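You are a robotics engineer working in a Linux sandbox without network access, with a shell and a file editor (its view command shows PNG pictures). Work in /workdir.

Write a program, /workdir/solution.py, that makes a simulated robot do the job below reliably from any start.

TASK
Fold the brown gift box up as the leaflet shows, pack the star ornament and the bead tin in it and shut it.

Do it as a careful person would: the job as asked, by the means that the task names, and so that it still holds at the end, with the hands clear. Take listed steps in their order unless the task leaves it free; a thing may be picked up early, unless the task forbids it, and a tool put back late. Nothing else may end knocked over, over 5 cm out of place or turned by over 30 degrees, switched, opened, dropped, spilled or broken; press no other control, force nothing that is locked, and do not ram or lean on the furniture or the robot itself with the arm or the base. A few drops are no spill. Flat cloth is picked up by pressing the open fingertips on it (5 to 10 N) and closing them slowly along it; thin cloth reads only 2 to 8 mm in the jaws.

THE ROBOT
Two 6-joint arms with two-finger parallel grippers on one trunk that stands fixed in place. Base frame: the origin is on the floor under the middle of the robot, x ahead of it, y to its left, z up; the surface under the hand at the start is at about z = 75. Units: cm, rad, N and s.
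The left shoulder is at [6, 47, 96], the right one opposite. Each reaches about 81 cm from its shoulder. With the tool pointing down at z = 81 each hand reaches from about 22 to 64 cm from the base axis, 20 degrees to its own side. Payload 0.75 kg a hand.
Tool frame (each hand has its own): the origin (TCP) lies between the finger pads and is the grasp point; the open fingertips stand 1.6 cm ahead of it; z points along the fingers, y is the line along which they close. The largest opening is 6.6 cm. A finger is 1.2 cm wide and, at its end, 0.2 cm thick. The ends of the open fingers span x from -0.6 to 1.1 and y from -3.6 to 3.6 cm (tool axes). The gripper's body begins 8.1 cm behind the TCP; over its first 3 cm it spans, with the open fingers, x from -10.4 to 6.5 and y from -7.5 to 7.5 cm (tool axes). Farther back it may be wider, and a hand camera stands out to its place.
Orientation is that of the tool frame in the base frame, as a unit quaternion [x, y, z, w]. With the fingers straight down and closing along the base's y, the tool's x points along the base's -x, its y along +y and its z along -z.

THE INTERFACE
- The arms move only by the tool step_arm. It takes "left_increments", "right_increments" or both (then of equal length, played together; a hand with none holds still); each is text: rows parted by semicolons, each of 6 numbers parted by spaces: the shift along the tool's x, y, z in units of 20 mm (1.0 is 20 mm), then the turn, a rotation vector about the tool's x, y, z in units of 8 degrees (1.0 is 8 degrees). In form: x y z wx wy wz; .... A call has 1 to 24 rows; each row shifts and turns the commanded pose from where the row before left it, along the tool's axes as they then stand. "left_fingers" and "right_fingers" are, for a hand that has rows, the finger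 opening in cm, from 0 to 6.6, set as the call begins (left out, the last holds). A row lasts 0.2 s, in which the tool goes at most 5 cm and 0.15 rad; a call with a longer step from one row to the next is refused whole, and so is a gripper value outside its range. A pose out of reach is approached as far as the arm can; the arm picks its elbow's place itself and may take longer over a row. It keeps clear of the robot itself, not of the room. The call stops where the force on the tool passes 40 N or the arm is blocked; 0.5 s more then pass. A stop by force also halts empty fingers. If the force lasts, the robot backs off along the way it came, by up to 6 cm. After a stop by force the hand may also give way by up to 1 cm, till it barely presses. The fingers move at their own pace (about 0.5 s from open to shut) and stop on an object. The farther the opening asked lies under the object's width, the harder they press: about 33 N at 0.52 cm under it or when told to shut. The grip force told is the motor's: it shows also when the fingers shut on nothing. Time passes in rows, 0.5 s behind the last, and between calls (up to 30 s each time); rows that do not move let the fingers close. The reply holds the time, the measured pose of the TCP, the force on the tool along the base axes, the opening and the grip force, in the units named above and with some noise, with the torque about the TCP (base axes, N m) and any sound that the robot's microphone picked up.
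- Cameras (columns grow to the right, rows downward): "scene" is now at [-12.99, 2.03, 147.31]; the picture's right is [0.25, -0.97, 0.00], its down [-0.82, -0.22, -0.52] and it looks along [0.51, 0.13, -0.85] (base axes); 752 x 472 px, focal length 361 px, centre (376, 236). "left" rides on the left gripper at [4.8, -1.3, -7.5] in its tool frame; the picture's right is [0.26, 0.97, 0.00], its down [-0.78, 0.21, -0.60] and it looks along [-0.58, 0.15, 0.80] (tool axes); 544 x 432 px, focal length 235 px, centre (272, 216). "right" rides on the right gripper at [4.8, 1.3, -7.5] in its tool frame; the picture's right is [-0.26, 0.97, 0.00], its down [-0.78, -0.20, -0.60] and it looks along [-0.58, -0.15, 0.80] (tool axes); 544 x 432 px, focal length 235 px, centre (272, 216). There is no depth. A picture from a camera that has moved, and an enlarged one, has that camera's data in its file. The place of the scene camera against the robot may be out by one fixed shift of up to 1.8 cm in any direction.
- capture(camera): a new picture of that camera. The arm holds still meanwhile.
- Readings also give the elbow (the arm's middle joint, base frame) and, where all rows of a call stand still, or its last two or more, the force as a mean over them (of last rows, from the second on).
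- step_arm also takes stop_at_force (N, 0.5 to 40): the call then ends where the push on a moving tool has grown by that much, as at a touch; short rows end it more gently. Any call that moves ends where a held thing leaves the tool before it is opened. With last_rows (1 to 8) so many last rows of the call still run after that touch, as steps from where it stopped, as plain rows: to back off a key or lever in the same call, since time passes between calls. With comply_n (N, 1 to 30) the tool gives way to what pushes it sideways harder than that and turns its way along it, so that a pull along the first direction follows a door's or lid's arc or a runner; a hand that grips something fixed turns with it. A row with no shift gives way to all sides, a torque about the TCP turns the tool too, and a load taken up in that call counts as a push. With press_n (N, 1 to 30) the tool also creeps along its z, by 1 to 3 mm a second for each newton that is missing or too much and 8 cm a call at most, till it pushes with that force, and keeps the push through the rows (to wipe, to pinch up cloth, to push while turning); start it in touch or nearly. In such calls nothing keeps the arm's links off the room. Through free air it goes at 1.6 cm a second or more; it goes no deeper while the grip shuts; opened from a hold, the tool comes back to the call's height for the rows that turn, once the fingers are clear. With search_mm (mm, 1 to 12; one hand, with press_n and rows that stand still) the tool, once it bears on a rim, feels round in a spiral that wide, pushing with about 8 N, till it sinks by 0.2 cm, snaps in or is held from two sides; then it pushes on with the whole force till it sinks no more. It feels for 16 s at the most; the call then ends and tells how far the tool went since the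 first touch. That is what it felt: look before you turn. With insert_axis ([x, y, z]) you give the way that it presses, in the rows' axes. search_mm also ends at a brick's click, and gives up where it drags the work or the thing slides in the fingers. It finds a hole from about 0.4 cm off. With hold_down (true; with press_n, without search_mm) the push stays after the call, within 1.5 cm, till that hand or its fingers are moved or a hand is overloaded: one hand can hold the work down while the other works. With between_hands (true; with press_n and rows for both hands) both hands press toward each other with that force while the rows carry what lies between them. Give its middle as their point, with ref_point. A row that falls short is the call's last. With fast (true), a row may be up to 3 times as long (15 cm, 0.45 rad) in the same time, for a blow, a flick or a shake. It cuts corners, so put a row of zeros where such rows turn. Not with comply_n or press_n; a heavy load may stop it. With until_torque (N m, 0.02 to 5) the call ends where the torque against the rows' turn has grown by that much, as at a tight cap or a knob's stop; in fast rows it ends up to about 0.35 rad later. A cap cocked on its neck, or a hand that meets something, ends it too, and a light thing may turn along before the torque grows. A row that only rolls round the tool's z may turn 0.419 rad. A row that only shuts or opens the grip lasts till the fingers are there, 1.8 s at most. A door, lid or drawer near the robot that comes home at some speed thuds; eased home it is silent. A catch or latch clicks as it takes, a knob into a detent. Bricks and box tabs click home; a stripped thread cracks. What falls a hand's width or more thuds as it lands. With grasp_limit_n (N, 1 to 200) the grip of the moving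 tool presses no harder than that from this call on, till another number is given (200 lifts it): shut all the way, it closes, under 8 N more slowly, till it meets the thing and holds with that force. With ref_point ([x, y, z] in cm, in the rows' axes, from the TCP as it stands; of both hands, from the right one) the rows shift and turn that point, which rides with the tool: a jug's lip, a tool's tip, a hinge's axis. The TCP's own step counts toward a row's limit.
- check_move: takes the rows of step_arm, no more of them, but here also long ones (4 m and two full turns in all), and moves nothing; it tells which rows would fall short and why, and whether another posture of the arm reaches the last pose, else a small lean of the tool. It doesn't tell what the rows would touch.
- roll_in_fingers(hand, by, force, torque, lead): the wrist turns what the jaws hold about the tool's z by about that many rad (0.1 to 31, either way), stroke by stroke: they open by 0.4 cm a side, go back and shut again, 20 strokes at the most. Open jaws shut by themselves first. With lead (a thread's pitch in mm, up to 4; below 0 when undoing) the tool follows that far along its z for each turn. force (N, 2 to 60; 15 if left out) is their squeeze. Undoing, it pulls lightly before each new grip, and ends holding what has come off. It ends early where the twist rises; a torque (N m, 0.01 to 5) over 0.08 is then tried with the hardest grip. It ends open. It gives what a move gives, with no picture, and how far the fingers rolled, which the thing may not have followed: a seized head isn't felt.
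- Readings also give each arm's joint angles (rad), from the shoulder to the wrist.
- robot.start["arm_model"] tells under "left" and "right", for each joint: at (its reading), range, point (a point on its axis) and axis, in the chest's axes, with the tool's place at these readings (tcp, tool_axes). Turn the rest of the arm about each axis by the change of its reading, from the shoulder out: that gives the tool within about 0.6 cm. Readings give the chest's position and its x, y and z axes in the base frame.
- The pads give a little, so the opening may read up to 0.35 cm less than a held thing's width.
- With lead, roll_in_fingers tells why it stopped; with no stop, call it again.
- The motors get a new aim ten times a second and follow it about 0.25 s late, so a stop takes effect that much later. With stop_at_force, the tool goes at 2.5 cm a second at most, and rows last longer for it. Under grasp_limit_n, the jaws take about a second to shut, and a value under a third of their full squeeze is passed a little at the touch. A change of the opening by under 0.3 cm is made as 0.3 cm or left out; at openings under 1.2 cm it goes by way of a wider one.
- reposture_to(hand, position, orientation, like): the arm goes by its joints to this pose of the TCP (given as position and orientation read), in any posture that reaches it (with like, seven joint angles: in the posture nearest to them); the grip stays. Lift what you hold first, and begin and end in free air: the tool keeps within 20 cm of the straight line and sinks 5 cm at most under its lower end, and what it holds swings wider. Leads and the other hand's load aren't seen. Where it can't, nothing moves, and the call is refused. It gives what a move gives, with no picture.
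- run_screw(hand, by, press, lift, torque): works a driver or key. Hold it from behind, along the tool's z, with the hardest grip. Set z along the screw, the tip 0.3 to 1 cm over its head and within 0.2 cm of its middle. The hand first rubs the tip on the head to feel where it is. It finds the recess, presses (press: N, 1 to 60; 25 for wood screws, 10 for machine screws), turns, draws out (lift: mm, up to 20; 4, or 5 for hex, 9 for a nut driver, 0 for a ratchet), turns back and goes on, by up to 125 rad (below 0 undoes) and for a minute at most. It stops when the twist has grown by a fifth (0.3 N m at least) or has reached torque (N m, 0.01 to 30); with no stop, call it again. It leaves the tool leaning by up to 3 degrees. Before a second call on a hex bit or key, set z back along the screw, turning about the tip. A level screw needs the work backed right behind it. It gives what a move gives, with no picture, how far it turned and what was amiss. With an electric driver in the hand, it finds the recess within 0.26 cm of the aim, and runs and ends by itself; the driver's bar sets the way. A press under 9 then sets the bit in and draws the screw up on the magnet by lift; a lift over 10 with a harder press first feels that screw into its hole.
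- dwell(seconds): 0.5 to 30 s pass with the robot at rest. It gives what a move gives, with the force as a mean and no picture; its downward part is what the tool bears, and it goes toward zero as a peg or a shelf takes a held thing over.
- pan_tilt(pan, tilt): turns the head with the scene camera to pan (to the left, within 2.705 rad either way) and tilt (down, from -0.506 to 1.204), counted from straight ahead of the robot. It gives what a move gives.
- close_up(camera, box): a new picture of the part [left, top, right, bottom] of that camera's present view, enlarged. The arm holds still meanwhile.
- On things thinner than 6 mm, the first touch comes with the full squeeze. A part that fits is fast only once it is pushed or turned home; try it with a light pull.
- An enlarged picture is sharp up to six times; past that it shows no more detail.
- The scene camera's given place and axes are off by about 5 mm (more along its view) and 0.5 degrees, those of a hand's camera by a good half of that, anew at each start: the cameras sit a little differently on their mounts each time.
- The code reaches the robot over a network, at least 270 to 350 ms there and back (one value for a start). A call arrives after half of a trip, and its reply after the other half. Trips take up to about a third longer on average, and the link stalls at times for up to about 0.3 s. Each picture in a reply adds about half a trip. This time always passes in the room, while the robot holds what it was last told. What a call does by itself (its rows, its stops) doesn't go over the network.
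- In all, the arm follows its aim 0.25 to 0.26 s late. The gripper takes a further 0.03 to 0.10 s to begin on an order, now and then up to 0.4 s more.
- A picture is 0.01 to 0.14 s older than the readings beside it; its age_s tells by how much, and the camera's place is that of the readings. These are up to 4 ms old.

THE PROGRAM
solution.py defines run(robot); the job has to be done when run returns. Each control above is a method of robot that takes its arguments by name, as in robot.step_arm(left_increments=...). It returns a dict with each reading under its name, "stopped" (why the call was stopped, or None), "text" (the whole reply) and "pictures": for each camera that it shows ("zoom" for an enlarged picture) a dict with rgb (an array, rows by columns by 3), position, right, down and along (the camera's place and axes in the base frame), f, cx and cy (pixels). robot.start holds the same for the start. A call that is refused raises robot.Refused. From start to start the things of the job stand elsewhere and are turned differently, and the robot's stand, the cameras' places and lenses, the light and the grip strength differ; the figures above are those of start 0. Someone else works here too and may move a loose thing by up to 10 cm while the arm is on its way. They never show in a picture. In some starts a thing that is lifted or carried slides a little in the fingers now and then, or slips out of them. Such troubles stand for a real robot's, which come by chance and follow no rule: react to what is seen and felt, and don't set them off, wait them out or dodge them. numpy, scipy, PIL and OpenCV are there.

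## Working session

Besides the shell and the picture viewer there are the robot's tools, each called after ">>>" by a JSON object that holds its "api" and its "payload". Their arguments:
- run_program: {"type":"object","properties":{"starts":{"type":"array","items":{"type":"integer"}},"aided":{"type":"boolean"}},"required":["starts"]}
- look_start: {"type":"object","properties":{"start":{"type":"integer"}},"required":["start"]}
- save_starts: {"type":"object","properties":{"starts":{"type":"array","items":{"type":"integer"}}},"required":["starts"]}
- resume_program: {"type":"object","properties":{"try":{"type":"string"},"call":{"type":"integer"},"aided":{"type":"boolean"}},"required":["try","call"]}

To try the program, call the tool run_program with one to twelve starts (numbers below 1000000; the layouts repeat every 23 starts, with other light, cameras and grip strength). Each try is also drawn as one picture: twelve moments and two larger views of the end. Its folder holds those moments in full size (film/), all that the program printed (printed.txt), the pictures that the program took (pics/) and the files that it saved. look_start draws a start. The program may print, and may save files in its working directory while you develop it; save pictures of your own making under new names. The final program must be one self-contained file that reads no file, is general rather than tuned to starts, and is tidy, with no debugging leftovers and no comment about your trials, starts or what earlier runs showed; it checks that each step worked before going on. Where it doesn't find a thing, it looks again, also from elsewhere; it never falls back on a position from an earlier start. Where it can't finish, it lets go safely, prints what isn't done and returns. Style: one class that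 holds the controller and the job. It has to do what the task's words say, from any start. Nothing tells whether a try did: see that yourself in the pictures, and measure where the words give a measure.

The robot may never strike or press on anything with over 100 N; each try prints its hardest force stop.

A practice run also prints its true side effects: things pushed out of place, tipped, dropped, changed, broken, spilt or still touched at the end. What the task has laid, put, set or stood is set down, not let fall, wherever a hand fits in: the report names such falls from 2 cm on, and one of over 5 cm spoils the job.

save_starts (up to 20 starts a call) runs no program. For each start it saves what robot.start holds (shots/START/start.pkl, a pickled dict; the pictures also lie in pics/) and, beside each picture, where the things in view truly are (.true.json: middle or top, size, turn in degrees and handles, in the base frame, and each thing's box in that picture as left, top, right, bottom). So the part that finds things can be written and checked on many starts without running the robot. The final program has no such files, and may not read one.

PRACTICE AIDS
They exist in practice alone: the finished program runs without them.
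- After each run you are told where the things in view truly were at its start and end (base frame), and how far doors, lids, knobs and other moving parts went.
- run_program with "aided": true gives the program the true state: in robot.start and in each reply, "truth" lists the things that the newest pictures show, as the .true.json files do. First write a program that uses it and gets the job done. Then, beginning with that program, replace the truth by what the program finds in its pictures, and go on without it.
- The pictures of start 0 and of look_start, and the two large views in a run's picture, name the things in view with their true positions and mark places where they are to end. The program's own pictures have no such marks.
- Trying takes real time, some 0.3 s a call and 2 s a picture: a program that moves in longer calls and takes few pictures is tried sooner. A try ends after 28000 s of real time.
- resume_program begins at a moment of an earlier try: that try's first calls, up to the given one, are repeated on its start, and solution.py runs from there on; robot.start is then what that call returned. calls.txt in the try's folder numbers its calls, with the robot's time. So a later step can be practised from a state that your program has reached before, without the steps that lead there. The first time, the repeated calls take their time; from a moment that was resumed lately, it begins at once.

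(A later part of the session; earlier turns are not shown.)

```bash
cd /workdir && cat src/f_job.py
```

```text
    # ------------------------------------------------------------------------ what the steps have in common

    def locked(self):
        return self.clicks > 0 and self.angle('front') > 80

    def attempt(self, aim, action, *arguments):
        try:
            action(*arguments)
        except RuntimeError as trouble:
            print(f'Trying to {aim}: {trouble}.')
            return False
        return True

    def let_go(self):
        for hand in self.engaged[::-1]:
            self.attempt('let go', self.withdraw, hand)

    def clear_away(self):
        for hand in HANDS * 2:
            self.attempt('clear away', self.park, hand)

    def review(self):
        """Let go, the hand that came last first, and look at the box from where the hands are and from above."""
        self.let_go()
        views = [self.snap(hand) for hand in HANDS if not self.parked(hand)]
        self.clear_away()
        view, stayed = self.look_down()
        self.refit([view] + views * stayed, searching=True)

    def insist(self, goal, lack, step, tries):
        """Do a step till the pictures show that nothing is lacking; each near miss earns a little leniency."""
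        leniency = 0
        for _ in range(tries):
            before, self.chosen = lack(), None
            if before <= leniency:
                return True
            leniency = min(leniency + 1.5, LENIENCY) if before < 10 else 0
            smooth = self.attempt(goal, step)
            self.review()
            if self.chosen and not (smooth and lack() < before - 4):
                self.chosen[0].failures.append(self.chosen[1])
        return lack() <= LENIENCY

    def reach(self, way, tip, jaws, searching=False):
        """Bring a hand to where its work begins, and make sure that the box is still where it was."""
        self.withdraw(way.hand)
        self.arms[way.hand].flip = way.flip
        tool = self.tool_for(way.hand, tip)
        centres, radii = (part[:-2 * len(FINGER)] for part in arm_balls(way.hand, tool, jaws))
        if clearance(centres, radii, self.obstacles + [TABLE]) < -.7:
            raise RuntimeError(f'there is no room for the {way.hand} hand')
        self.travel(way.hand, tool, jaws)
        views = [self.snap(way.hand)]
        if not self.engaged:
            view, stayed = self.look_down()
            if not stayed:
                raise RuntimeError('the box has moved')
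            views.append(view)
        elif searching:
            views.append(self.snap('scene'))
        self.refit(views, searching)

    def take(self, way, grip, jaws=2.5, depth=2.1, thickness=(.1, .6)):
        """Clasp a panel; `grip` gives the tip frame by the estimate as it then stands."""
        self.reach(way, back_off(grip(), depth + 2.5), jaws)
        self.settle(way.hand, back_off(grip(), depth + .7))
        self.go(way.hand, grip(), pace=1.5)
        self.seize(way.hand, *thickness)

    def hold_front(self, way):
        self.take(way, lambda: front_grip(way), depth=3.6, thickness=(.55, 1.3))

    def bear_on(self, way, spot, force):
        self.reach(way, back_off(spot, 5), 0)
        self.settle(way.hand, above(spot, .8))
        self.go(way.hand, spot, (spot, down(force)), pace=1.2)

    def overbend(self, hand, name, grip, top, rest):
        """Card springs back, so take a crease well past its place, let it set there and ease it back."""
        start = self.angle(name)
        top = next((angle for angle in range(top, top - 12, -2) if self.attainable(hand, self.tool_for(hand, grip(angle + 1)))), top)
        self.expect({name: rest})
        self.go(hand, *[grip(angle) for angle in np.linspace(start, top, 12)])
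        self.pause(5)
        self.go(hand, *[grip(angle) for angle in np.linspace(top, rest + 2, 7)])

    # ------------------------------------------------------------------------ the steps

    def look_round(self):
        """Find the mat and the flat box, and learn from it how each arm's readings err."""
        for hand in HANDS:
            self.travel(hand, PARKED[hand], WIDE)
        self.locate()
        self.refit(self.look_down()[:1])
        self.survey()
        for hand in HANDS:
            view = self.overlook(hand, self.state[PLACE][:2])
            for spans in ((6, 6, 12), (1.5, 1.5, 4)):
                self.sight_box(view, spans)
            self.refit([view])
            self.park(hand)
        self.survey()
        self.plan()

    def overlook(self, hand, spot):
        """A picture of a spot on the table, taken by a hand from well above."""
        heading = np.degrees(np.arctan2(*(SHOULDER[hand][:2] - spot)[::-1]))
        poses = (shift(*spot, MAT_HEIGHT) @ rz(heading) @ shift(back, 0, 19) @ ry(back - 10) @ rz(180) @ DOWN
                 for back in range(10, 40, 4))
        self.travel(hand, next((pose for pose in poses if self.solve(hand, pose)[1] > 3), PARKED[hand]), WIDE)
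        return self.snap(hand)

    def pinch(self, name, angle, way):
        """Break a crease of the flat card: one finger bears on this side of it, the other prises the edge up.

        The card is thin, so each finger first feels how high it lands, which tells the roll that sets both down.
        """
        hand, rise, span = way.hand, LENGTHS[name] * sin(angle), LENGTHS[name] * cos(angle)
        jaws, press = span + 1.25, down(15 if angle > 6 else 20)

        def pivot(height, roll, opening=jaws):
            return astride(name, way, -.5, height, roll, -opening / 2)

        def touch(pose, finger):
            self.go(hand, pose, (pose, press), pace=.5, wait=1)
            return apply(self.tip(hand, True), [(0, finger, 0)])[0, 2] - TIP_HALF_WIDTH * abs(sin(way.lean))

        self.reach(way, pivot(rise + 3, 0), WIDE)
        self.settle(hand, pivot(rise + 1.3, -2), jaws=jaws)
        mat = touch(pivot(jaws * sin(7), -7), jaws / 2)
        card = touch(pivot(mat + CARD, 2), -jaws / 2)
        sag = (self.tip(hand, True) - self.tip(hand))[2, 1]
        level = np.clip(np.degrees((mat - card) / jaws - sag), -6, 1) - .2 + min(angle, 10) / 4
        self.go(hand, (pivot(card, level), press))
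        self.expect({name: .5 * angle + 20})
        squeeze = dict(jaws=span - .9, grasp_limit_n=7 if angle < 2.5 else 11)
        self.go(hand, *[(pivot(card, level, jaws - closed), press) for closed in np.linspace(0, .85, 5)], wait=1, **squeeze)
        caught, rolls = self.opening(hand), level + np.r_[np.linspace(.6, 3, 5), np.linspace(4.5, 24, 9), np.linspace(27.6, 43, 5)]
        if caught > span - .4:
            self.go(hand, *[(pivot(card + .004 * roll, roll, min(caught, span + .6)), press) for roll in rolls], **squeeze)
            self.pause(2.5)
        self.go(hand, above(self.tip(hand), 1.3), jaws=self.opening(hand), pace=.7)
        self.go(hand, above(self.tip(hand), .5), pivot(4.5, 0), jaws=WIDE, free=True)
        self.engaged.remove(hand)
        if caught <= span - .4:
            raise RuntimeError('the finger has missed the edge')

    def gather(self, name, way):
        """Shut the jaws round a side that is partly up, so that it rises between them."""
        self.reach(way, astride(name, way, 2, 6), WIDE)
        hand, angle, length = way.hand, self.angle(name), LENGTHS[name]
        rise, span = length * sin(angle), length * cos(angle)
        foot = astride(name, way, -.4, .3, 0, -span / 2 - .55)
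        self.settle(hand, above(foot, rise + .5), jaws=span + 1.1)
        self.go(hand, foot, (foot, down(6)), pace=.7)
        self.expect({name: 50})
        self.arms[hand].gripping = True
        self.go(hand, (astride(name, way, -.2, .3, 0, -span / 2), down(6)), jaws=0, grasp_limit_n=10, wait=3)
        self.go(hand, *[astride(name, way, (length - rise / sin(a) / 2) * cos(a), .25 + .9 * (length * sin(a) - rise))
                        for a in np.linspace(angle, 90, 9)], jaws=0, grasp_limit_n=20, pace=.5, wait=2)
        self.seize(hand)

    def fold_side(self, name):
        angle, bending = self.angle(name), self.stages['bend', name]
        if angle < 22:
            return self.pinch(name, angle, *self.begin(('pinch', name)))
        if angle < 62:
            way, = self.begin(('pinch', name), bending.table.min(0))
            self.survey()
            self.gather(name, way)
            out = self.tip(way.hand, measured=True)[2, 3] - CARD / 2
            self.haul(way.hand, bending.table[(slice(None), *way.index)] + bending.later)
        else:
            (way,), out = self.begin(('bend', name)), 3.
            self.take(way, lambda: side_grip(name, way, self.angle(name)))
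        self.expect({name: 80})
        self.go(way.hand, *[side_grip(name, way, angle, out) for angle in np.linspace(90, 130, 6)],
                (side_grip(name, way, SIDE_BEND, out), down(16)))
        self.pause(5)
        self.go(way.hand, *[side_grip(name, way, angle, out) for angle in np.linspace(130, 82, 7)])
        self.haul(way.hand, bending.later)

    def fold_ear(self, name):
        side = PANELS[name].parent
        if self.locked():
            way, holder = self.begin(('ear again', name))
            self.hold_front(holder)
        else:
            way, holder = self.begin(('ear' if self.angle('front') < 10 else 'ear meanwhile', name))
            self.bear_on(holder, finger_on(holder, CARD), 8)
        self.take(way, lambda: ear_grip(name, way, self.angle(name), self.angle(side)))
        upright = max(86, self.angle(side))
        self.overbend(way.hand, name, lambda angle: ear_grip(name, way, angle, upright), EAR_BEND, 86)

    def loosen_inner(self):
        self.pinch('inner', self.angle(*ROLLED), *self.begin(('pinch', 'inner')))

    def curl_front(self):
        """Curl the inner wall over, then raise the front wall by it while the other hand keeps the base down."""
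        raising = self.stages['raise', ]
        way, = self.begin(('curl',), raising.table.min(0))
        self.survey()
        self.take(way, lambda: inner_grip(way, [self.angle(name) for name in ROLLED]), 2.2, 1.9)
        self.expect(dict(top=15, inner=58))
        self.go(way.hand, *[inner_grip(way, angles) for angles in CURL[:3]], pace=1)
        self.haul(way.hand, raising.table[(slice(None), *way.index)] + raising.later, .1)
        self.go(way.hand, *[(inner_grip(way, angles), down(3)) for angles in CURL[3:]], pace=1)
        self.expect(dict(zip(ROLLED, CURL[-1])))
        _, holder = self.choose(('raise',), held=way)[0]
        self.bear_on(holder, finger_on(holder, CARD), 12)
        self.expect(dict(front=26, top=3, inner=52))
        self.go(way.hand, *[(inner_grip(way, angles), 5 * face(angles[0])) for angles in RAISE], pace=1)
        self.pause(3.5)
        self.go(way.hand, inner_grip(way, (24, 10, 46)), pace=1)
        self.withdraw(way.hand)

    def push_front(self):
        """Push the front wall upright from below, so that its crease sets further."""
        way, holder = self.begin(('push',))
        self.bear_on(holder, finger_on(holder, CARD), 12)
        self.reach(way, above(front_push(way, max(self.angle('front') - 8, 9), 8.9), 3), 0)
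        start = self.angle('front')
        under = max(start - 8, 9)
        self.settle(way.hand, front_push(way, under, 7.9), front_push(way, under, 5.9))
        self.expect(dict(front=49))
        self.go(way.hand, front_push(way, under), *[(front_push(way, angle), force * face(angle)) for angle, force
                                                    in zip(np.linspace(start, 86, 8), (1, 4, 5, 5, 5, 5, 5, 5))], pace=1)
        self.pause(4)
        self.go(way.hand, (front_push(way, 70), 3 * face(70)), front_push(way, 55), front_push(way, 40), front_push(way, 40, 7.9))

    def stand_sides(self, way):
        """Hold both sides upright: the jaws bear on the back ears' sloping corners and squeeze them together."""
        self.reach(way, above(over_ears(way, self.shape()), 4), WIDE)
        corners, lean = over_ears(way, self.shape()), 92 - self.angle('left side', 'right side') / 2
        self.settle(way.hand, above(corners, .8))
        self.go(way.hand, corners, (corners, down(14)), pace=.4, wait=1)
        drift = 0
        for sink in 4.6 * np.radians(np.linspace(0, lean, int(max(lean, 0) / 3) + 2)[1:]):
            drift += .7 * (self.tip(way.hand, measured=True) - corners)[1, 3]
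            self.go(way.hand, (shift(0, -drift, -sink) @ corners, down(14)), jaws=WIDE - 2 * sink, wait=2, grasp_limit_n=7)
        self.expect({'left side': 90, 'right side': 90})

    def press_tabs(self, way, presser):
        """One hand bears on the wall's top while the other slides down it in a light grip, which draws the inner wall along."""
        spot, grip = finger_on(presser, 5.8), self.tip(way.hand, measured=True)
        self.reach(presser, above(spot, 2.5), 0)
        self.settle(presser.hand, above(spot, .7))
        self.go(presser.hand, spot, (above(spot, -.4), down(15)), wait=1)
        self.arms[way.hand].holding = False
        self.go(way.hand, (grip, down(8)), jaws=self.opening(way.hand) - .12, wait=2)
        for force, depth in ((20, .4), (26, .8), (31, 1.1), (33, 1.4)):
            self.go_together({presser.hand: [(above(spot, -.4), down(force))] * 6, way.hand: [(above(grip, -depth), down(17))]}, pace=.15)
            if self.clicks:
                self.go(way.hand, self.tip(way.hand, measured=True))
                self.grip(way.hand, 2.5)
                return self.go(presser.hand, (above(spot, -.4), down(31)), wait=6)
        raise RuntimeError('the tabs have not clicked')

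    def roll_front(self):
        """Roll the inner wall over the ears, squeeze it against the front wall and press its tabs home."""
        way, clamp, presser = self.begin(('roll',))
        self.stand_sides(clamp)
        rest = np.array([self.angle(name) for name in ROLLED])
        path = [(*np.maximum(step[:3], np.minimum(rest, (60, 40, 85))), *step[3:]) for step in ROLL]
        self.reach(way, shift(0, 2.5, .5) @ rolling(way, *path[0]), path[0][4])
        self.settle(way.hand, shift(y=1.2) @ rolling(way, *path[0]))
        self.expect(dict(zip(ROLLED, ROLL[-1])))
        self.clicks = 0
        try:
            for step in path:
                *_, jaws, inward, downward = step
                self.go(way.hand, (rolling(way, *step), (0, -inward, -downward)), jaws=jaws, pace=1, swing=4, wait=3, grasp_limit_n=200)
            self.seize(way.hand, .55, 1.7)
            self.press_tabs(way, presser)
        finally:
            self.expect(dict(zip(ROLLED, (90, 90, 90) if self.clicks else (55, 30, 75))))
            if self.clicks:
                del self.unsure['top'], self.unsure['inner']
            else:
                self.withdraw(clamp.hand)
                self.unroll(way, path[::-2] + path[:1])

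    def unroll(self, way, path):
        """An inner wall that has not locked springs against the jaws, so ease it out the way that it went in."""
        self.arms[way.hand].gripping = self.arms[way.hand].holding = False
        for step in path:
            self.go(way.hand, shift(y=.3) @ rolling(way, *step), jaws=max(step[4] + 1, self.opening(way.hand)), pace=1)
        self.go(way.hand, shift(0, 2.5, .5) @ rolling(way, *path[-1]))

    def fold_front(self):
        """The hands work close to the back ears here, so these are looked at again each time."""
        ear = min(BACK_EARS, key=self.angle)
        try:
            if self.angle('front') < 16:
                self.curl_front()
            elif self.angle('front') < 42:
                self.push_front()
            elif self.angle(ear) < 77:
                self.fold_ear(ear)
            else:
                self.roll_front()
        finally:
            self.expect({name: self.angle(name) for name in BACK_EARS})

    def fold_back(self):
        """One hand tips the box so that the other can take the flap, and by it raises the back wall and creases the lid."""
        way, holder = self.begin(('back',))
        hand, first = way.hand, lowering(*(self.angle(name) for name in ('back', 'lid', 'flap')))
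        self.hold_front(holder)
        grip = self.tip(holder.hand)
        self.arms[hand].flip = way.flip
        self.travel(hand, self.tool_for(hand, back_off(flap_grip(way, *first[0]), 7)), 6.4)
        self.expect(dict(back=41, lid=12, flap=0))
        try:
            self.go(holder.hand, *[tilted(tilt) @ grip for tilt in np.linspace(0, first[0][0], 6)], swing=4)
            self.settle(hand, back_off(flap_grip(way, *first[0]), 3.7))
            self.go(hand, flap_grip(way, *first[0]), pace=1.5)
            self.seize(hand)
            self.go_together({hand: [flap_grip(way, *angles) for angles in first],
                              holder.hand: [tilted(angles[0]) @ grip for angles in first]}, 9, 20)
        except RuntimeError:
            self.withdraw(hand)
            self.go(holder.hand, grip, swing=3)
            raise
        for path in (ERECT, CREASE_LID[:-1]):
            self.go(hand, *[flap_grip(way, *angles) for angles in path], pace=2.5)
            self.pause(4)
        self.go(hand, flap_grip(way, *CREASE_LID[-1]), pace=2.5)

    def fold_wing(self, name):
        self.stages['wing', name].tasks[0] = wing_task(name, self.shape())
        self.tabulate(('wing', name))
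        way, holder = self.begin(('wing', name))
        self.hold_front(holder)
        self.take(way, lambda: wing_grip(name, way, self.shape(), self.angle(name)), 3, 1.6)
        self.expect(dict(flap=-10))
        self.overbend(way.hand, name, lambda angle: wing_grip(name, way, self.shape(), angle), WING_BEND, 90)

    def fold_flap(self):
        way, holder = self.begin(('flap',))
        self.hold_front(holder)
        self.take(way, lambda: flap_grip(way, 0, *(self.angle(name) for name in ('back', 'lid', 'flap'))), 3, 2.4)
        ahead = [angles for angles in FOLD_FLAP if angles[3] > self.angle('flap') + 8]
        self.expect(dict(back=41, lid=13, flap=65))
        for path, pull, seconds in ((ahead, 5, 4), (LIFT_LID, 3, 2.5)):
            self.go(way.hand, *[(flap_grip(way, *angles), pull * face(90 - sum(angles[1:3]))) for angles in path], pace=2)
            self.pause(seconds)
        self.go(way.hand, flap_grip(way, 0, 44, 12, 68), pace=2)

    def seek(self, name):
        """Look for a thing all over the mat: from the head, then in the box and round it with the hands."""
        self.survey()
        middle, spans = (*self.mat.mean(0), 0), np.ptp(self.mat, axis=0) / 2 + 4
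        found = self.find_thing(name, self.snap('scene', grid(*(self.mat.T + (-5, 5)), [MAT_HEIGHT])), middle, spans)
        for hand, aside in (('left', 0), ('left', 20), ('right', -20)):
            if found is None:
                found = self.find_thing(name, self.overlook(hand, self.state[PLACE][:2] + (0, aside)), middle, spans)
                self.park(hand)
        if found is None:
            raise RuntimeError('it is not to be seen')
        self.things[name] = found
        return lying(found.place, found.height)

    def spot(self, name):
        """Where a thing was last seen, in the box frame."""
        found = self.things.get(name)
        return apply(inverse(self.box()), [(*found.place[:2], 0)])[0, :2] if found else np.full(2, 99.)

    def unpacked(self, name):
        """What a thing lacks of being packed; one that has fallen into the box is worth two tries at setting it down."""
        return BARRED if np.abs(self.spot(name)).max() > 6 else 3 * (name not in self.set_down)

    def pack(self, name):
        thing, pose = THINGS[name], self.seek(name)
        if not self.unpacked(name):
            return
        self.set_down.discard(name)
        effort = [self.strain(hand, self.state[None, PLACE], fetching(thing, inverse(self.box()) @ pose), self.bounds).min() for hand in HANDS]
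        self.begin(('seat', name), np.array(effort)[:, None])
        other, seats = self.spot(*THINGS.keys() - {name}), np.vstack([thing.seat, grid((-3.5, 3.5), (-3.4, 3))])
        seat = seats[np.minimum(np.linalg.norm(seats - other, axis=1), 5.8).argmax()]
        fetch = fetching(thing, inverse(self.box()) @ pose, seat, self.shape())
        costs = np.vstack([self.strain(hand, self.state[None, PLACE], fetch, self.bounds) for hand in HANDS])
        way = way_of(fetch, *np.unravel_index(costs.argmin(), costs.shape))
        place = self.pick_up(name, way)
        self.go(way.hand, *ferry(thing, way, place, seat, self.shape()), pace=2.2)
        self.settle(way.hand, seated(thing, way, seat, 1.4))
        self.seize(way.hand, *thing.width, force=15)
        self.go(way.hand, seated(thing, way, seat), (seated(thing, way, seat), down(4)), pace=.6)
        self.grip(way.hand, self.opening(way.hand) + 1.1)
        self.arms[way.hand].gripping = self.arms[way.hand].holding = False
        self.set_down.add(name)
        self.go(way.hand, above(self.tip(way.hand), 6), free=True)
        self.engaged.remove(way.hand)
        self.things[name] = self.find_thing(name, self.snap(way.hand), place_of(self.box() @ shift(*seat)), (4, 4))

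    def pick_up(self, name, way):
        """Close in on a thing by the hand's own camera and lift it; gives the place that it had in the box frame."""
        thing, hand, found = THINGS[name], way.hand, self.things[name]

        def pose():
            return inverse(self.box()) @ lying(found.place, found.height)

        grip = thing_grip(thing, way)
        self.reach(way, back_off(pose() @ grip, 7), WIDE)
        for _ in range(2):
            before, found = found, self.find_thing(name, self.snap(hand), found.place, (11, 11))
            if found is None or np.linalg.norm((found.place - before.place)[:2]) > 2.5:
                raise RuntimeError('it has moved')
            self.settle(hand, above(pose() @ grip, 2.6))
        for height in (0, 1.5):
            self.go(hand, above(pose() @ grip, height), pace=1.2)
            self.seize(hand, *thing.width, force=15)
        return place_of(pose())

    def steady_front(self, way):
        """Press the front wall's tabs fully home once more, then bear on it from where the lid will not come."""
        self.bear_on(way, top_press(way), 32)
        self.pause(1.5)
        self.go(way.hand, top_press(way), above(top_press(way), 1.5))
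        self.settle(way.hand, above(front_press(way), 1.5), above(front_press(way), .8))
        self.go(way.hand, front_press(way), (front_press(way), down(16)), pace=1.2)

    def tuck_flap(self, way, pusher, push):
        """One finger curls the flap in while the other draws the lid down after it; the pushing hand backs them."""
        self.reach(way, tucking(way, 'flap', 56, self.angle('flap'), 2.3, gap=3), TUCK_JAWS, searching=True)
        lid, flap = self.angle('lid'), self.angle('flap')
        self.expect(dict(back=45, lid=24, flap=75))
        if lid < 45:
            raise RuntimeError('a wing has caught on a side')
        self.settle(way.hand, tucking(way, 'flap', lid, flap, 2.3, gap=1))
        path = [(lid, angle, 2.3) for angle in np.linspace(flap, TUCK_BEND, 3)]
        path += [(angle, TUCK_BEND, (TUCK_JAWS * sin(angle + TUCK_SLOPE) - .19) / sin(TUCK_BEND))
                 for angle in (62, 68, 73, 77, 80) if angle > lid]
        for step in path:
            force = tuck_force(*step, flap) + down(2 * (step[0] > lid))
            self.go_together({way.hand: [(tucking(way, 'flap', *step), force)],
                              pusher.hand: [(push[0], push[1] - (0, .8 * force[1], 0))]}, pace=.5)
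        self.go_together({way.hand: [(tucking(way, 'lid', 80, 0, 12.94, 60), down(2)), (tucking(way, 'lid', 81, 0, 12.94, 75), down(3))],
                          pusher.hand: [push]}, swing=3)
        self.press_lid(way)

    def press_lid(self, way):
        """One finger pushes the lid down till the other meets the front wall, so that it ends level."""
        self.unsure.update(back=45, lid=24, flap=75)
        self.expect(dict(back=90, lid=89, flap=90))
        level = tucking(way, 'lid', 90, 0, 12.7, 90)
        self.go(way.hand, (tucking(way, 'lid', 82, 0, 12.8, 90), down(2)), (level, down(3)), (level, down(12)), pace=.5, swing=3, wait=6)

    def shut(self):
        """Push the back wall upright and the lid over till the wings have entered, then tuck the flap in."""
        way, presser, tucker = self.begin(('shut',))
        if self.angle('back', 'lid') > 165:
            self.reach(tucker, tucking(tucker, 'lid', 70, 0, 12.8, 90), TUCK_JAWS)
            self.settle(tucker.hand, tucking(tucker, 'lid', self.angle('back', 'lid') - 93, 0, 12.8, 90))
            return self.press_lid(tucker)
        self.steady_front(presser)

        def first():
            return self.angle('back'), self.angle('lid'), 11.5, max(17, self.angle('back', 'lid') - 32), 0

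        self.reach(way, back_off(lid_push(way, *first(), gap=1.2), 2.5), SWING_JAWS)
        self.settle(way.hand, lid_push(way, *first(), gap=.8))
        path = [first()] + [step for step in SWING if step[0] + step[1] > self.angle('back', 'lid') + 8]
        self.expect(dict(back=90, lid=55))
        steps = [(lid_push(way, *step), step[4] * face(-step[0] - step[1]) + down(step[4] / 4)) for step in path]
        try:
            self.go(way.hand, *steps, pace=.6)
            push = steps[-1][0], steps[-1][1] - (0, 1.5, 0)
            self.go(way.hand, push)
            self.go(presser.hand, front_press(presser), shift(0, 3.7, 3) @ front_press(presser))
            self.engaged.remove(presser.hand)
            del self.unsure['back']
            self.tuck_flap(tucker, way, push)
        finally:
            self.withdraw(tucker.hand)
            back = [lid_push(way, *step, gap=.6) for step in path[::-1]]
            self.go(way.hand, *[tip for tip in back if tip[1, 3] < self.tip(way.hand)[1, 3]], pace=1.2)

    # ------------------------------------------------------------------------ the job

    def goals(self):
        """The job in the leaflet's order: each goal with what it lacks, the step toward it and the tries it may take."""
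        def crease(name, way, least, step, tries=4):
            return f'fold the {name} {way}', lambda: least - self.angle(name), partial(step, name), tries

        def thing(name):
            return f'pack the {name}', partial(self.unpacked, name), partial(self.pack, name), 8

        return [*(crease(f'{side} side', 'up', 77, self.fold_side, 12) for side in SIDES),
                *(crease(f'{side} back ear', 'in', 82, self.fold_ear) for side in SIDES),
                ('loosen the inner wall', lambda: 24 - self.angle(*ROLLED), self.loosen_inner, 9),
                *(crease(f'{side} front ear', 'in', 82, self.fold_ear) for side in SIDES),
                ('fold the front up and roll it in', lambda: BARRED * (not self.locked()), self.fold_front, 9),
                *(crease(f'{side} back ear', 'clear of the back', 84, self.fold_ear) for side in SIDES),
                ('fold the back up', lambda: 33 - self.angle('back'), self.fold_back, 4),
                *(crease(f'{side} wing', 'in', 88, self.fold_wing) for side in SIDES),
                ('fold the flap in', lambda: max(57 - self.angle('flap'), 45 - self.angle('back', 'lid')), self.fold_flap, 4),
                *map(thing, THINGS),
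                ('shut the lid', lambda: 176 - self.angle('back', 'lid'), self.shut, 5)]

    def run(self):
        goals = self.goals()
        try:
            self.look_round()
            while goals and self.insist(*goals[0]):
                del goals[0]
        except Exception as trouble:
            print(f'Stopped: {trouble}.')
        self.let_go()
        self.clear_away()
        print('Not done: ' + '; '.join(goal[0] for goal in goals) if goals else 'The box is folded, packed and shut.')


def run(robot):
    GiftBoxJob(robot).run()
```

```bash
cd /workdir && cat src/b_stages.py
```

```text
# ---------------------------------------------------------------------------- the things to pack

BOARD_HEIGHT, THING_HEIGHT = .6, 1.7


def ring(radius, count, phase=0., height=THING_HEIGHT):
    angles = phase + np.arange(count) * 360 / count
    return np.stack([radius * cos(angles), radius * sin(angles), np.full(count, height)], -1)


def marks(on, off):
    """Points that show a thing's colour and points that do not, with their weights."""
    on, off = np.vstack(on), np.vstack(off)
    return np.vstack([on, off]), np.r_[np.full(len(on), 1 / len(on)), np.full(len(off), -1 / len(off))]


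# A point of the star lies on its x axis, and the jaws take it by two notches, `middle` from its centre.
# The tin has one look with its label up and one with it down. `seat` is a thing's place in the box.
THINGS = {
    'star ornament': Record(
        colour='silver', twist=36, turns=np.arange(0, 360, 72), middle=-.8, width=(2.7, 5.2), seat=(-3.3, -.2),
        looks=[marks([ring(2.4, 5), ring(1.9, 5, -9), ring(1.9, 5, 9), ring(1.2, 5, 36), ring(.6, 5)],
                     [ring(1.9, 5, 36), ring(2.4, 5, -16), ring(2.4, 5, 16), ring(3.2, 10), ring(2.7, 5, 36)])]),
    'bead tin': Record(
        colour='red', twist=0, turns=np.arange(0, 180, 20), middle=0., width=(4.1, 5.2), seat=(3.3, -.2),
        looks=[marks([ring(1.85, 16), ring(2.2, 16, 11)], [ring(1.3, 16), ring(2.7, 16, 11)]),
               marks([ring(.9, 12), ring(2.2, 16), ring(2.2, 16, 11, .2)], [ring(2.9, 16, 0, .85), ring(3.4, 16, 11, .85)])]),
}

# ---------------------------------------------------------------------------- the hands' paths
#
# A path function gives tip frames. Its `way` holds the free choices (where along an edge, how far to
# lean), as single numbers when the path is run and as arrays when the planner weighs all of them.

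CREASES = {'right side': rz(90) @ shift(y=7.65), 'left side': rz(-90) @ shift(y=7.65), 'inner': shift(y=13.5)}
LENGTHS = {'right side': 5.12, 'left side': 5.12, 'inner': 5.32}
ROLLED, BACK_EARS = ('front', 'top', 'inner'), ('right back ear', 'left back ear')
EAR_BEND, WING_BEND, SIDE_BEND = 148, 158, 141
CURL = [(0, 8, 37), (0, 14, 46), (0, 18, 58), (0, 19, 72), (0, 19, 87)]
RAISE = [(12, 15, 79), (24, 15, 67), (36, 15, 55), (48, 15, 43)]
# The front, top and inner angles, the tool's lean, the jaws' opening, the push inward and downward.
ROLL = [(50, 3, 52, 45, 5.6, 0, 0), (68, 12, 52, 42, 5.2, 2, 0), (82, 16, 58, 34, 4.6, 2, 1), (86, 20, 70, 24, 4.4, 1, 2),
        (88, 20, 86, 15, 4., 1, 2), (88, 20, 103, 9, 3.2, 0, 3), (88, 22, 119, 4, 2.4, 0, 3),
        (89, 28, 128, 0, 1.8, 0, 2), (90, 40, 126, 0, 1.3, 0, 2), (90, 55, 125, 0, .9, 0, 0)]
# The tilt of the whole box, then the back, lid and flap angles.
TILT = 25
ERECT = [(0, back, 8, -7) for back in np.linspace(45, 91, 24)]
CREASE_LID = [(0, 85, 22, 0), (0, 72, 45, 0), (0, 66, 55, 0), (0, 52, 28, 0)]
FOLD_FLAP = [(0, 41, 11, 30), (0, 39, 8, 60), (0, 36, 3, 90), (0, 33, 0, 120)]
LIFT_LID = [(0, 40, 4, 95), (0, 52, 8, 75), (0, 66, 10, 66)]
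# The back and lid angles, how far up the lid the finger bears, the hand's slope and its push.
SWING = [(62, 12, 8.5, 23, 1.5), (78, 16, 6, 24, 2.5), (90, 18, 4.4, 24, 4), (91, 28, 4, 23, 6),
         (91, 40, 3.8, 30, 6), (91, 50, 3.7, 35, 5), (91, 60, 3.7, 40, 5)]
SWING_JAWS, TUCK_JAWS, TUCK_BEND, TUCK_SLOPE = 5.4, 3.4, 102, 50


def down(force):
    return np.array([0., 0., -force])


def face(angle):
    """The normal of a panel that has risen by this much from the front of the box; negative angles are for its back."""
    return np.array([0., -sin(angle), cos(angle)])


def pointing(lean, finger=0.):
    """Fingers down, the hand leaning toward x; the origin is at the finger that stands at y = `finger`."""
    return ry(lean) @ DOWN @ shift(y=-finger)


def back_off(tip, distance):
    return tip @ shift(z=-distance)


def above(tip, height):
    return shift(z=height) @ tip


def astride(name, way, across, height, roll=0., finger=0.):
    """The jaws square to a crease of the flat card, one finger `across` beyond it."""
    corner = shift(z=TIP_HALF_WIDTH * np.abs(sin(way.lean)))
    return CREASES[name] @ shift(way.along, across, height) @ rx(roll) @ corner @ pointing(way.lean, finger)


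def clasp(name, shape, along, out, lean, skew=0.):
    """The jaws on both faces of a panel."""
    return panel_frame(name, shape) @ shift(along, out) @ rx(skew - 90) @ pointing(lean)


def side_grip(name, way, angle, out=3.):
    return clasp(name, {name: angle}, way.along, out, way.lean, min(0, 133 - angle))


def ear_grip(name, way, angle, side=86.):
    """The jaws come down on an ear as if its side stood nearly upright, which it then will."""
    ear = PANELS[name]
    tip, upright = (clasp(name, {name: angle, ear.parent: slope}, 2.9 * ear.end, 3.4, ear.end * (90 + way.lean))
                    for slope in (side, max(side, 86)))
    return shift(*(tip - upright)[..., :3, 3].T) @ upright


def inner_grip(way, angles):
    shape = dict(zip(ROLLED, angles))
    return clasp('inner', shape, way.along, 3.2, way.lean, max(0, 45 - sum(angles)))


def front_push(way, angle, out=4.4):
    return panel_frame('front', {'front': angle}) @ shift(way.along, out, -.25) @ rx(-angle - 45) @ pointing(way.lean)


def rolling(way, front, top, inner, lean, opening, *_):
    """The inner finger on the inner wall, the outer one in front of the front wall."""
    contact = panel_frame('inner', dict(front=front, top=top, inner=inner)) @ shift(way.along, 3.2, -CARD / 2)
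    return contact @ rx(-front - top - inner - lean) @ pointing(way.lean, -opening / 2)


def over_ears(way, shape):
    """The open jaws on the sloping corners of both back ears."""
    corners = []
    for side in ('left', 'right'):
        name = f'{side} back ear'
        slope = np.linspace((3.9 * PANELS[name].end, 5.7, 0), (4.9 * PANELS[name].end, 3.78, 0), 40)
        slope = apply(panel_frame(name, shape), slope)
        corners.append(slope[np.abs(np.abs(slope[:, 0]) - 3.4).argmin()])
    return shift(*np.mean(corners, 0)) @ rx(way.lean) @ rz(90) @ DOWN


def finger_on(way, height):
    """Shut fingers on a spot, the hand leaning toward a heading and spun about its axis."""
    return (shift(way.x, way.y, height) @ rz(way.heading) @ ry(way.lean) @ rz(way.spin - way.heading) @ DOWN)


def front_grip(way, height=2.):
    return back_off(shift(way.along, 7.82, 2) @ pointing(way.lean), height - 2)


def tilted(tilt):
    """The box tipped up on its front edge."""
    return shift(y=8.3) @ rx(-tilt) @ shift(y=-8.3)


def lowering(back=0., lid=0., flap=0.):
    """The box sinks back from its tilt while the flap stays up, which begins to raise the back wall."""
    tilt = max(0, TILT - back - .8 * lid)
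    return [(tilt * (1 - k), back - 2 + (47 - back) * k, lid + (8 - lid) * min(1, 3 * k), flap - (7 + flap) * min(1, 4 * k))
            for k in np.linspace(0, 1, 24)]


def flap_grip(way, tilt, back, lid, flap):
    return tilted(tilt) @ clasp('flap', dict(back=back, lid=lid, flap=flap), way.along, 1.8, way.lean)


def wing_grip(name, way, shape, angle):
    end = PANELS[name].end
    return clasp(name, {**shape, name: angle}, 11.5 * end, 3.25, end * (90 - way.lean))


def thing_grip(thing, way):
    """In the frame of the thing."""
    reach = (.6 - TIP_HALF_WIDTH * np.abs(sin(way.lean))) / cos(way.lean)
    return rz(way.turn) @ shift(thing.middle, 0, .95) @ pointing(way.lean) @ shift(z=reach)


def seated(thing, way, seat, height=0.):
    return shift(*seat, CARD + height) @ rz(way.heading - way.turn) @ thing_grip(thing, way)


def ferry(thing, way, place, seat, shape):
    """From over a thing's place to over its seat, keeping low till the box is near."""
    parts = np.linspace(0, 1, int(np.linalg.norm(seat - place[:2]) / 2) + 2)
    spots, rim = place[:2] + parts[:, None] * (seat - place[:2]), rim_points(shape)
    in_the_way = (cdist(spots, rim[:, :2]) < 5.5) & (np.abs(place[:2]).max() > 6)
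    heights = np.maximum.accumulate((in_the_way * (rim[:, 2] + 1.5)).max(1, initial=3.5))
    swing = (way.heading - way.turn - place[2] + 180) % 360 - 180
    return [shift(*spot, height) @ rz(place[2] + part * swing) @ thing_grip(thing, way)
            for part, spot, height in zip(parts, spots, heights)]


def top_press(way):
    return shift(way.along, 7.35, 5.6) @ rz(way.spin) @ DOWN


def front_press(way):
    return shift(way.along, 7.6, 5.55) @ rz(way.heading) @ rx(-50) @ DOWN


def lid_push(way, back, lid, out, slope, *_, gap=0.):
    """The upper finger on the lid, the lower one behind the back wall."""
    contact = panel_frame('lid', dict(back=back, lid=lid)) @ shift(0, out, -CARD / 2 - gap)
    return shift(*contact[:3, 3]) @ rx(90 - slope) @ pointing(way.lean, SWING_JAWS / 2)


def tucking(way, name, lid, flap, out, slope=TUCK_SLOPE, gap=0.):
    """The lower finger on the flap, or the upper one on the lid."""
    contact = panel_frame(name, dict(back=90, lid=lid, flap=flap)) @ shift(0, out, -CARD / 2 - gap)
    finger = TUCK_JAWS / 2 if name == 'flap' else -TUCK_JAWS / 2
    return shift(*contact[:3, 3]) @ rx(slope - 90) @ pointing(way.lean, finger)


def tuck_force(lid, flap, out, rest):
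    """The push that bends the flap from its rest; it aims at the lid's hinge, so that the lid stays."""
    frame = panel_frame('flap', dict(back=90, lid=lid, flap=flap))
    aim = unit(panel_frame('lid', dict(back=90))[:3, 3] - apply(frame, [(0, out, 0)])[0])
    return aim * .42 * max(0, flap - rest) / out / (aim @ frame[:3, 2])


# ---------------------------------------------------------------------------- the stages of the job


def task(path, cost, shape=None, touched=(), opening=1., slack=.5, room=.9, **choices):
    """One hand's part in a stage: the tool frames of every way to do it, and what each costs by itself.

    The hand should keep `room` from a box of this `shape`, and `slack` of its reach in reserve.
    """
    choices['flip'] = (0, 180)
    values = grid(*choices.values())
    ways = Record(**dict(zip(choices, values.T)))
    tools = np.stack([tip @ rz(ways.flip) @ TIP_TO_TOOL for tip in path(ways)], 1)
    costs = cost(ways) + shortfall((apply(tools, BODY[:, :3])[..., 2] - BODY[:, 3]).min((1, 2)) - .5, 2.5)
    if shape is not None:
        balls = hand_balls(opening)[:-2]
        gap = clearance(apply(tools, balls[:, :3]), balls[:, 3], panel_blocks(shape, but=touched)).min(-1)
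        costs += 3 * np.maximum(0, room - gap) + 10 * (gap < room - 1.2)
    return Record(names=list(choices), values=values, tools=tools, costs=costs, opening=opening, slack=slack)


def way_of(task, lead, option):
    return Record(hand=HANDS[lead], index=(lead, option), **dict(zip(task.names, task.values[option])))


def plain(way):
    return np.abs(way.lean) / 25 + np.abs(getattr(way, 'along', 0)) / 12


def leans(limit, step=10):
    return np.arange(-limit, limit + 1, step)


def pressing(shape, xs, ys, height=CARD, slack=1., spins=(0, 45, 90, 135), slant=35):
    """A shut hand that bears on the card, and should not lean by much more than `slant`."""
    return task(lambda way: [back_off(finger_on(way, height), 3), finger_on(way, height)],
                lambda way: (way.lean / slant) ** 2 + np.abs(way.x) / 30, shape, ('base',), 0, slack, 1.6,
                x=xs, y=ys, lean=(4, 20, 34, 46), heading=range(0, 360, 45), spin=spins)


def holding_front(tilt=0):
    return task(lambda way: [front_grip(way, 6.5), front_grip(way), tilted(tilt) @ front_grip(way)], plain,
                along=(-4, 0, 4), lean=leans(40))


def carrying(name, angle):
    return task(lambda way: [back_off(side_grip(name, way, angle), 4.6), side_grip(name, way, angle)], plain,
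                along=(-3, 0, 3), lean=leans(40, 20))


def fetching(thing, pose, seat=None, shape=None):
    """Take a thing that lies at a pose in the box frame and, if a seat is given, set it down there."""
    def path(way):
        grip = pose @ thing_grip(thing, way)
        onward = ferry(thing, way, place_of(pose), seat, shape) + [seated(thing, way, seat)] if shape else []
        return [back_off(grip, 7), grip] + onward

    return task(path, plain, shape, ('base',), 5.8, room=1.5, turn=thing.turns, lean=leans(30), heading=range(0, 360, 30))


def ear_task(name, shape):
    return task(lambda way: [back_off(ear_grip(name, way, shape.get(name, 0), 78), 4.6)]
                + [ear_grip(name, way, angle) for angle in np.linspace(shape.get(name, 0), EAR_BEND, 7)]
                + [back_off(ear_grip(name, way, 86), 4)], plain, lean=leans(24, 6))


def wing_task(name, shape):
    return task(lambda way: [back_off(wing_grip(name, way, shape, shape.get(name, 0)), 4)]
                + [wing_grip(name, way, shape, angle) for angle in np.linspace(shape.get(name, 0), WING_BEND, 7)]
                + [back_off(wing_grip(name, way, shape, 90), 4)], lambda way: np.abs(way.lean - 24) / 12,
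                shape, (name, 'flap', 'lid'), lean=(14, 19, 24, 30, 36))


def pinch_task(name, along, lean):
    return task(lambda way: [astride(name, way, 2, 5)] + [astride(name, way, -.5, .3, roll, -2.8) for roll in (-8, 20, 40)],
                lambda way: (way.lean / 16) ** 2 + np.abs(way.along) / 12, opening=6, slack=1.2, along=along, lean=lean)


def job_stages():
    """The stages in their order, each with the shape that the box then has and the tasks of the hands.

    One hand leads with the first task. The other does the second meanwhile, and a third once the first has ended.
    A spare stage is only done if something has gone amiss.
    """
    stages, shape = {}, {}

    def add(key, *tasks, then=None, spare=False):
        stages[key] = Record(shape=dict(shape), tasks=list(tasks), spare=spare, failures=[])
        shape.update(then or {})

    for name in ('right side', 'left side'):
        choices = dict(along=(-6, -3, 0, 3, 6), lean=leans(30, 7.5))
        add(('pinch', name), pinch_task(name, **choices), then={name: 80})
        add(('bend', name), task(lambda way: [back_off(side_grip(name, way, 72), 4.6)]
                                 + [side_grip(name, way, angle, 2.5) for angle in np.linspace(72, SIDE_BEND, 5)], plain, **choices))
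    for name in BACK_EARS:
        add(('ear', name), ear_task(name, shape), pressing(shape, (-3, 3), (5, 11, 17)), then={name: 85})
    add(('pinch', 'inner'), pinch_task('inner', (-1.2, 0, 1.2), leans(30, 7.5)), then=dict(top=3, inner=30))
    for name in ('right front ear', 'left front ear'):
        add(('ear', name), ear_task(name, shape), pressing(shape, (-3, 3), (-22, -15, -2, 11)), then={name: 85})
    choices = dict(along=(-1, 0, 1), lean=leans(40, 8))
    add(('curl',), task(lambda way: [back_off(inner_grip(way, CURL[0]), 4.4)] + [inner_grip(way, k) for k in CURL[:3]], plain, **choices),
        then=dict(top=18, inner=58))
    add(('raise',), task(lambda way: [inner_grip(way, k) for k in (CURL[2], CURL[-1], RAISE[1], RAISE[-1])], plain, **choices),
        pressing(shape, (-3, 0, 3), (-3.5, -1)), then=dict(front=26, top=3, inner=52))
    add(('push',), task(lambda way: [front_push(way, 15, 8)] + [front_push(way, angle) for angle in (15, 50, 86)], plain,
                        along=(-4, 0, 4), lean=leans(40)),
        pressing(shape, (-3, 0, 3), (-3.5, -1)), then=dict(front=49))
    for name in BACK_EARS:
        add(('ear meanwhile', name), ear_task(name, shape), pressing(shape, (-3, 0, 3), (0, 2.5)), spare=True)
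    add(('roll',), task(lambda way: [shift(y=2.5) @ rolling(way, *ROLL[0])] + [rolling(way, *k) for k in ROLL[1::2]]
                        + [above(rolling(way, *ROLL[-1]), -1)], plain,
                        {**shape, 'right side': 90, 'left side': 90}, (*ROLLED, 'right front ear', 'left front ear'), 3,
                        along=(-5, -2.5, 0, 2.5, 5), lean=leans(40)),
        task(lambda way: [above(over_ears(way, shape), 3), over_ears(way, shape)], plain, opening=WIDE, slack=1.5,
             lean=(-10, 0, 10, 20, 30)),
        pressing(None, (-6, -4, 4, 6), (7.5,), 5.8, 2.5, (45, 90, 135), 24),
        then={'front': 90, 'top': 90, 'inner': 90, 'right side': 90, 'left side': 90})
    for name in BACK_EARS:
        add(('ear again', name), ear_task(name, shape), holding_front(), spare=True)
    add(('back',), task(lambda way: [back_off(flap_grip(way, *lowering()[0]), 7)]
                        + [flap_grip(way, *k) for k in lowering()[::7] + ERECT[11::12] + CREASE_LID[1:]], plain,
                        along=(-3, 0, 3), lean=leans(40)),
        holding_front(TILT), then=dict(back=40, lid=10))
    for name in ('right wing', 'left wing'):
        add(('wing', name), wing_task(name, shape), holding_front(), then={name: 90})
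    add(('flap',), task(lambda way: [back_off(flap_grip(way, 0, 41, 11, -9), 5), flap_grip(way, 0, 41, 11, -9)]
                        + [flap_grip(way, *k) for k in FOLD_FLAP + LIFT_LID[-1:]] + [back_off(flap_grip(way, 0, 44, 12, 68), 4)], plain,
                        {**shape, 'back': 35, 'lid': 5}, ('flap',), .3, along=(-4, -2, 0, 2, 4), lean=leans(40, 8)),
        holding_front(), then=dict(back=39, lid=13, flap=65))
    for name, thing in THINGS.items():
        add(('seat', name), task(lambda way: [seated(thing, way, thing.seat, height) for height in (0, 6.5)], plain, shape,
                                 ('base',), 5.8, room=1.5, turn=(0,), lean=leans(30), heading=range(0, 360, 30)))
    add(('shut',), task(lambda way: [back_off(lid_push(way, 37, 13, 11.5, 18, gap=1.2), 2.5)] + [lid_push(way, *k) for k in SWING[::2]], plain,
                        opening=SWING_JAWS, lean=leans(40)),
        task(lambda way: [top_press(way), front_press(way), shift(0, 4, 7) @ front_press(way)],
             lambda way: np.abs(way.heading) / 25, opening=0, along=(0,), heading=leans(30, 15), spin=(-60, 60)),
        task(lambda way: [back_off(tucking(way, 'flap', 50, 65, 2.3), 3), tucking(way, 'flap', 50, TUCK_BEND, 2.3),
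                          tucking(way, 'flap', 80, TUCK_BEND, 2.5), tucking(way, 'lid', 81, 0, 12.9, 75),
                          tucking(way, 'lid', 90, 0, 12.7, 90)], plain, opening=TUCK_JAWS, lean=leans(30)))
    return stages
```

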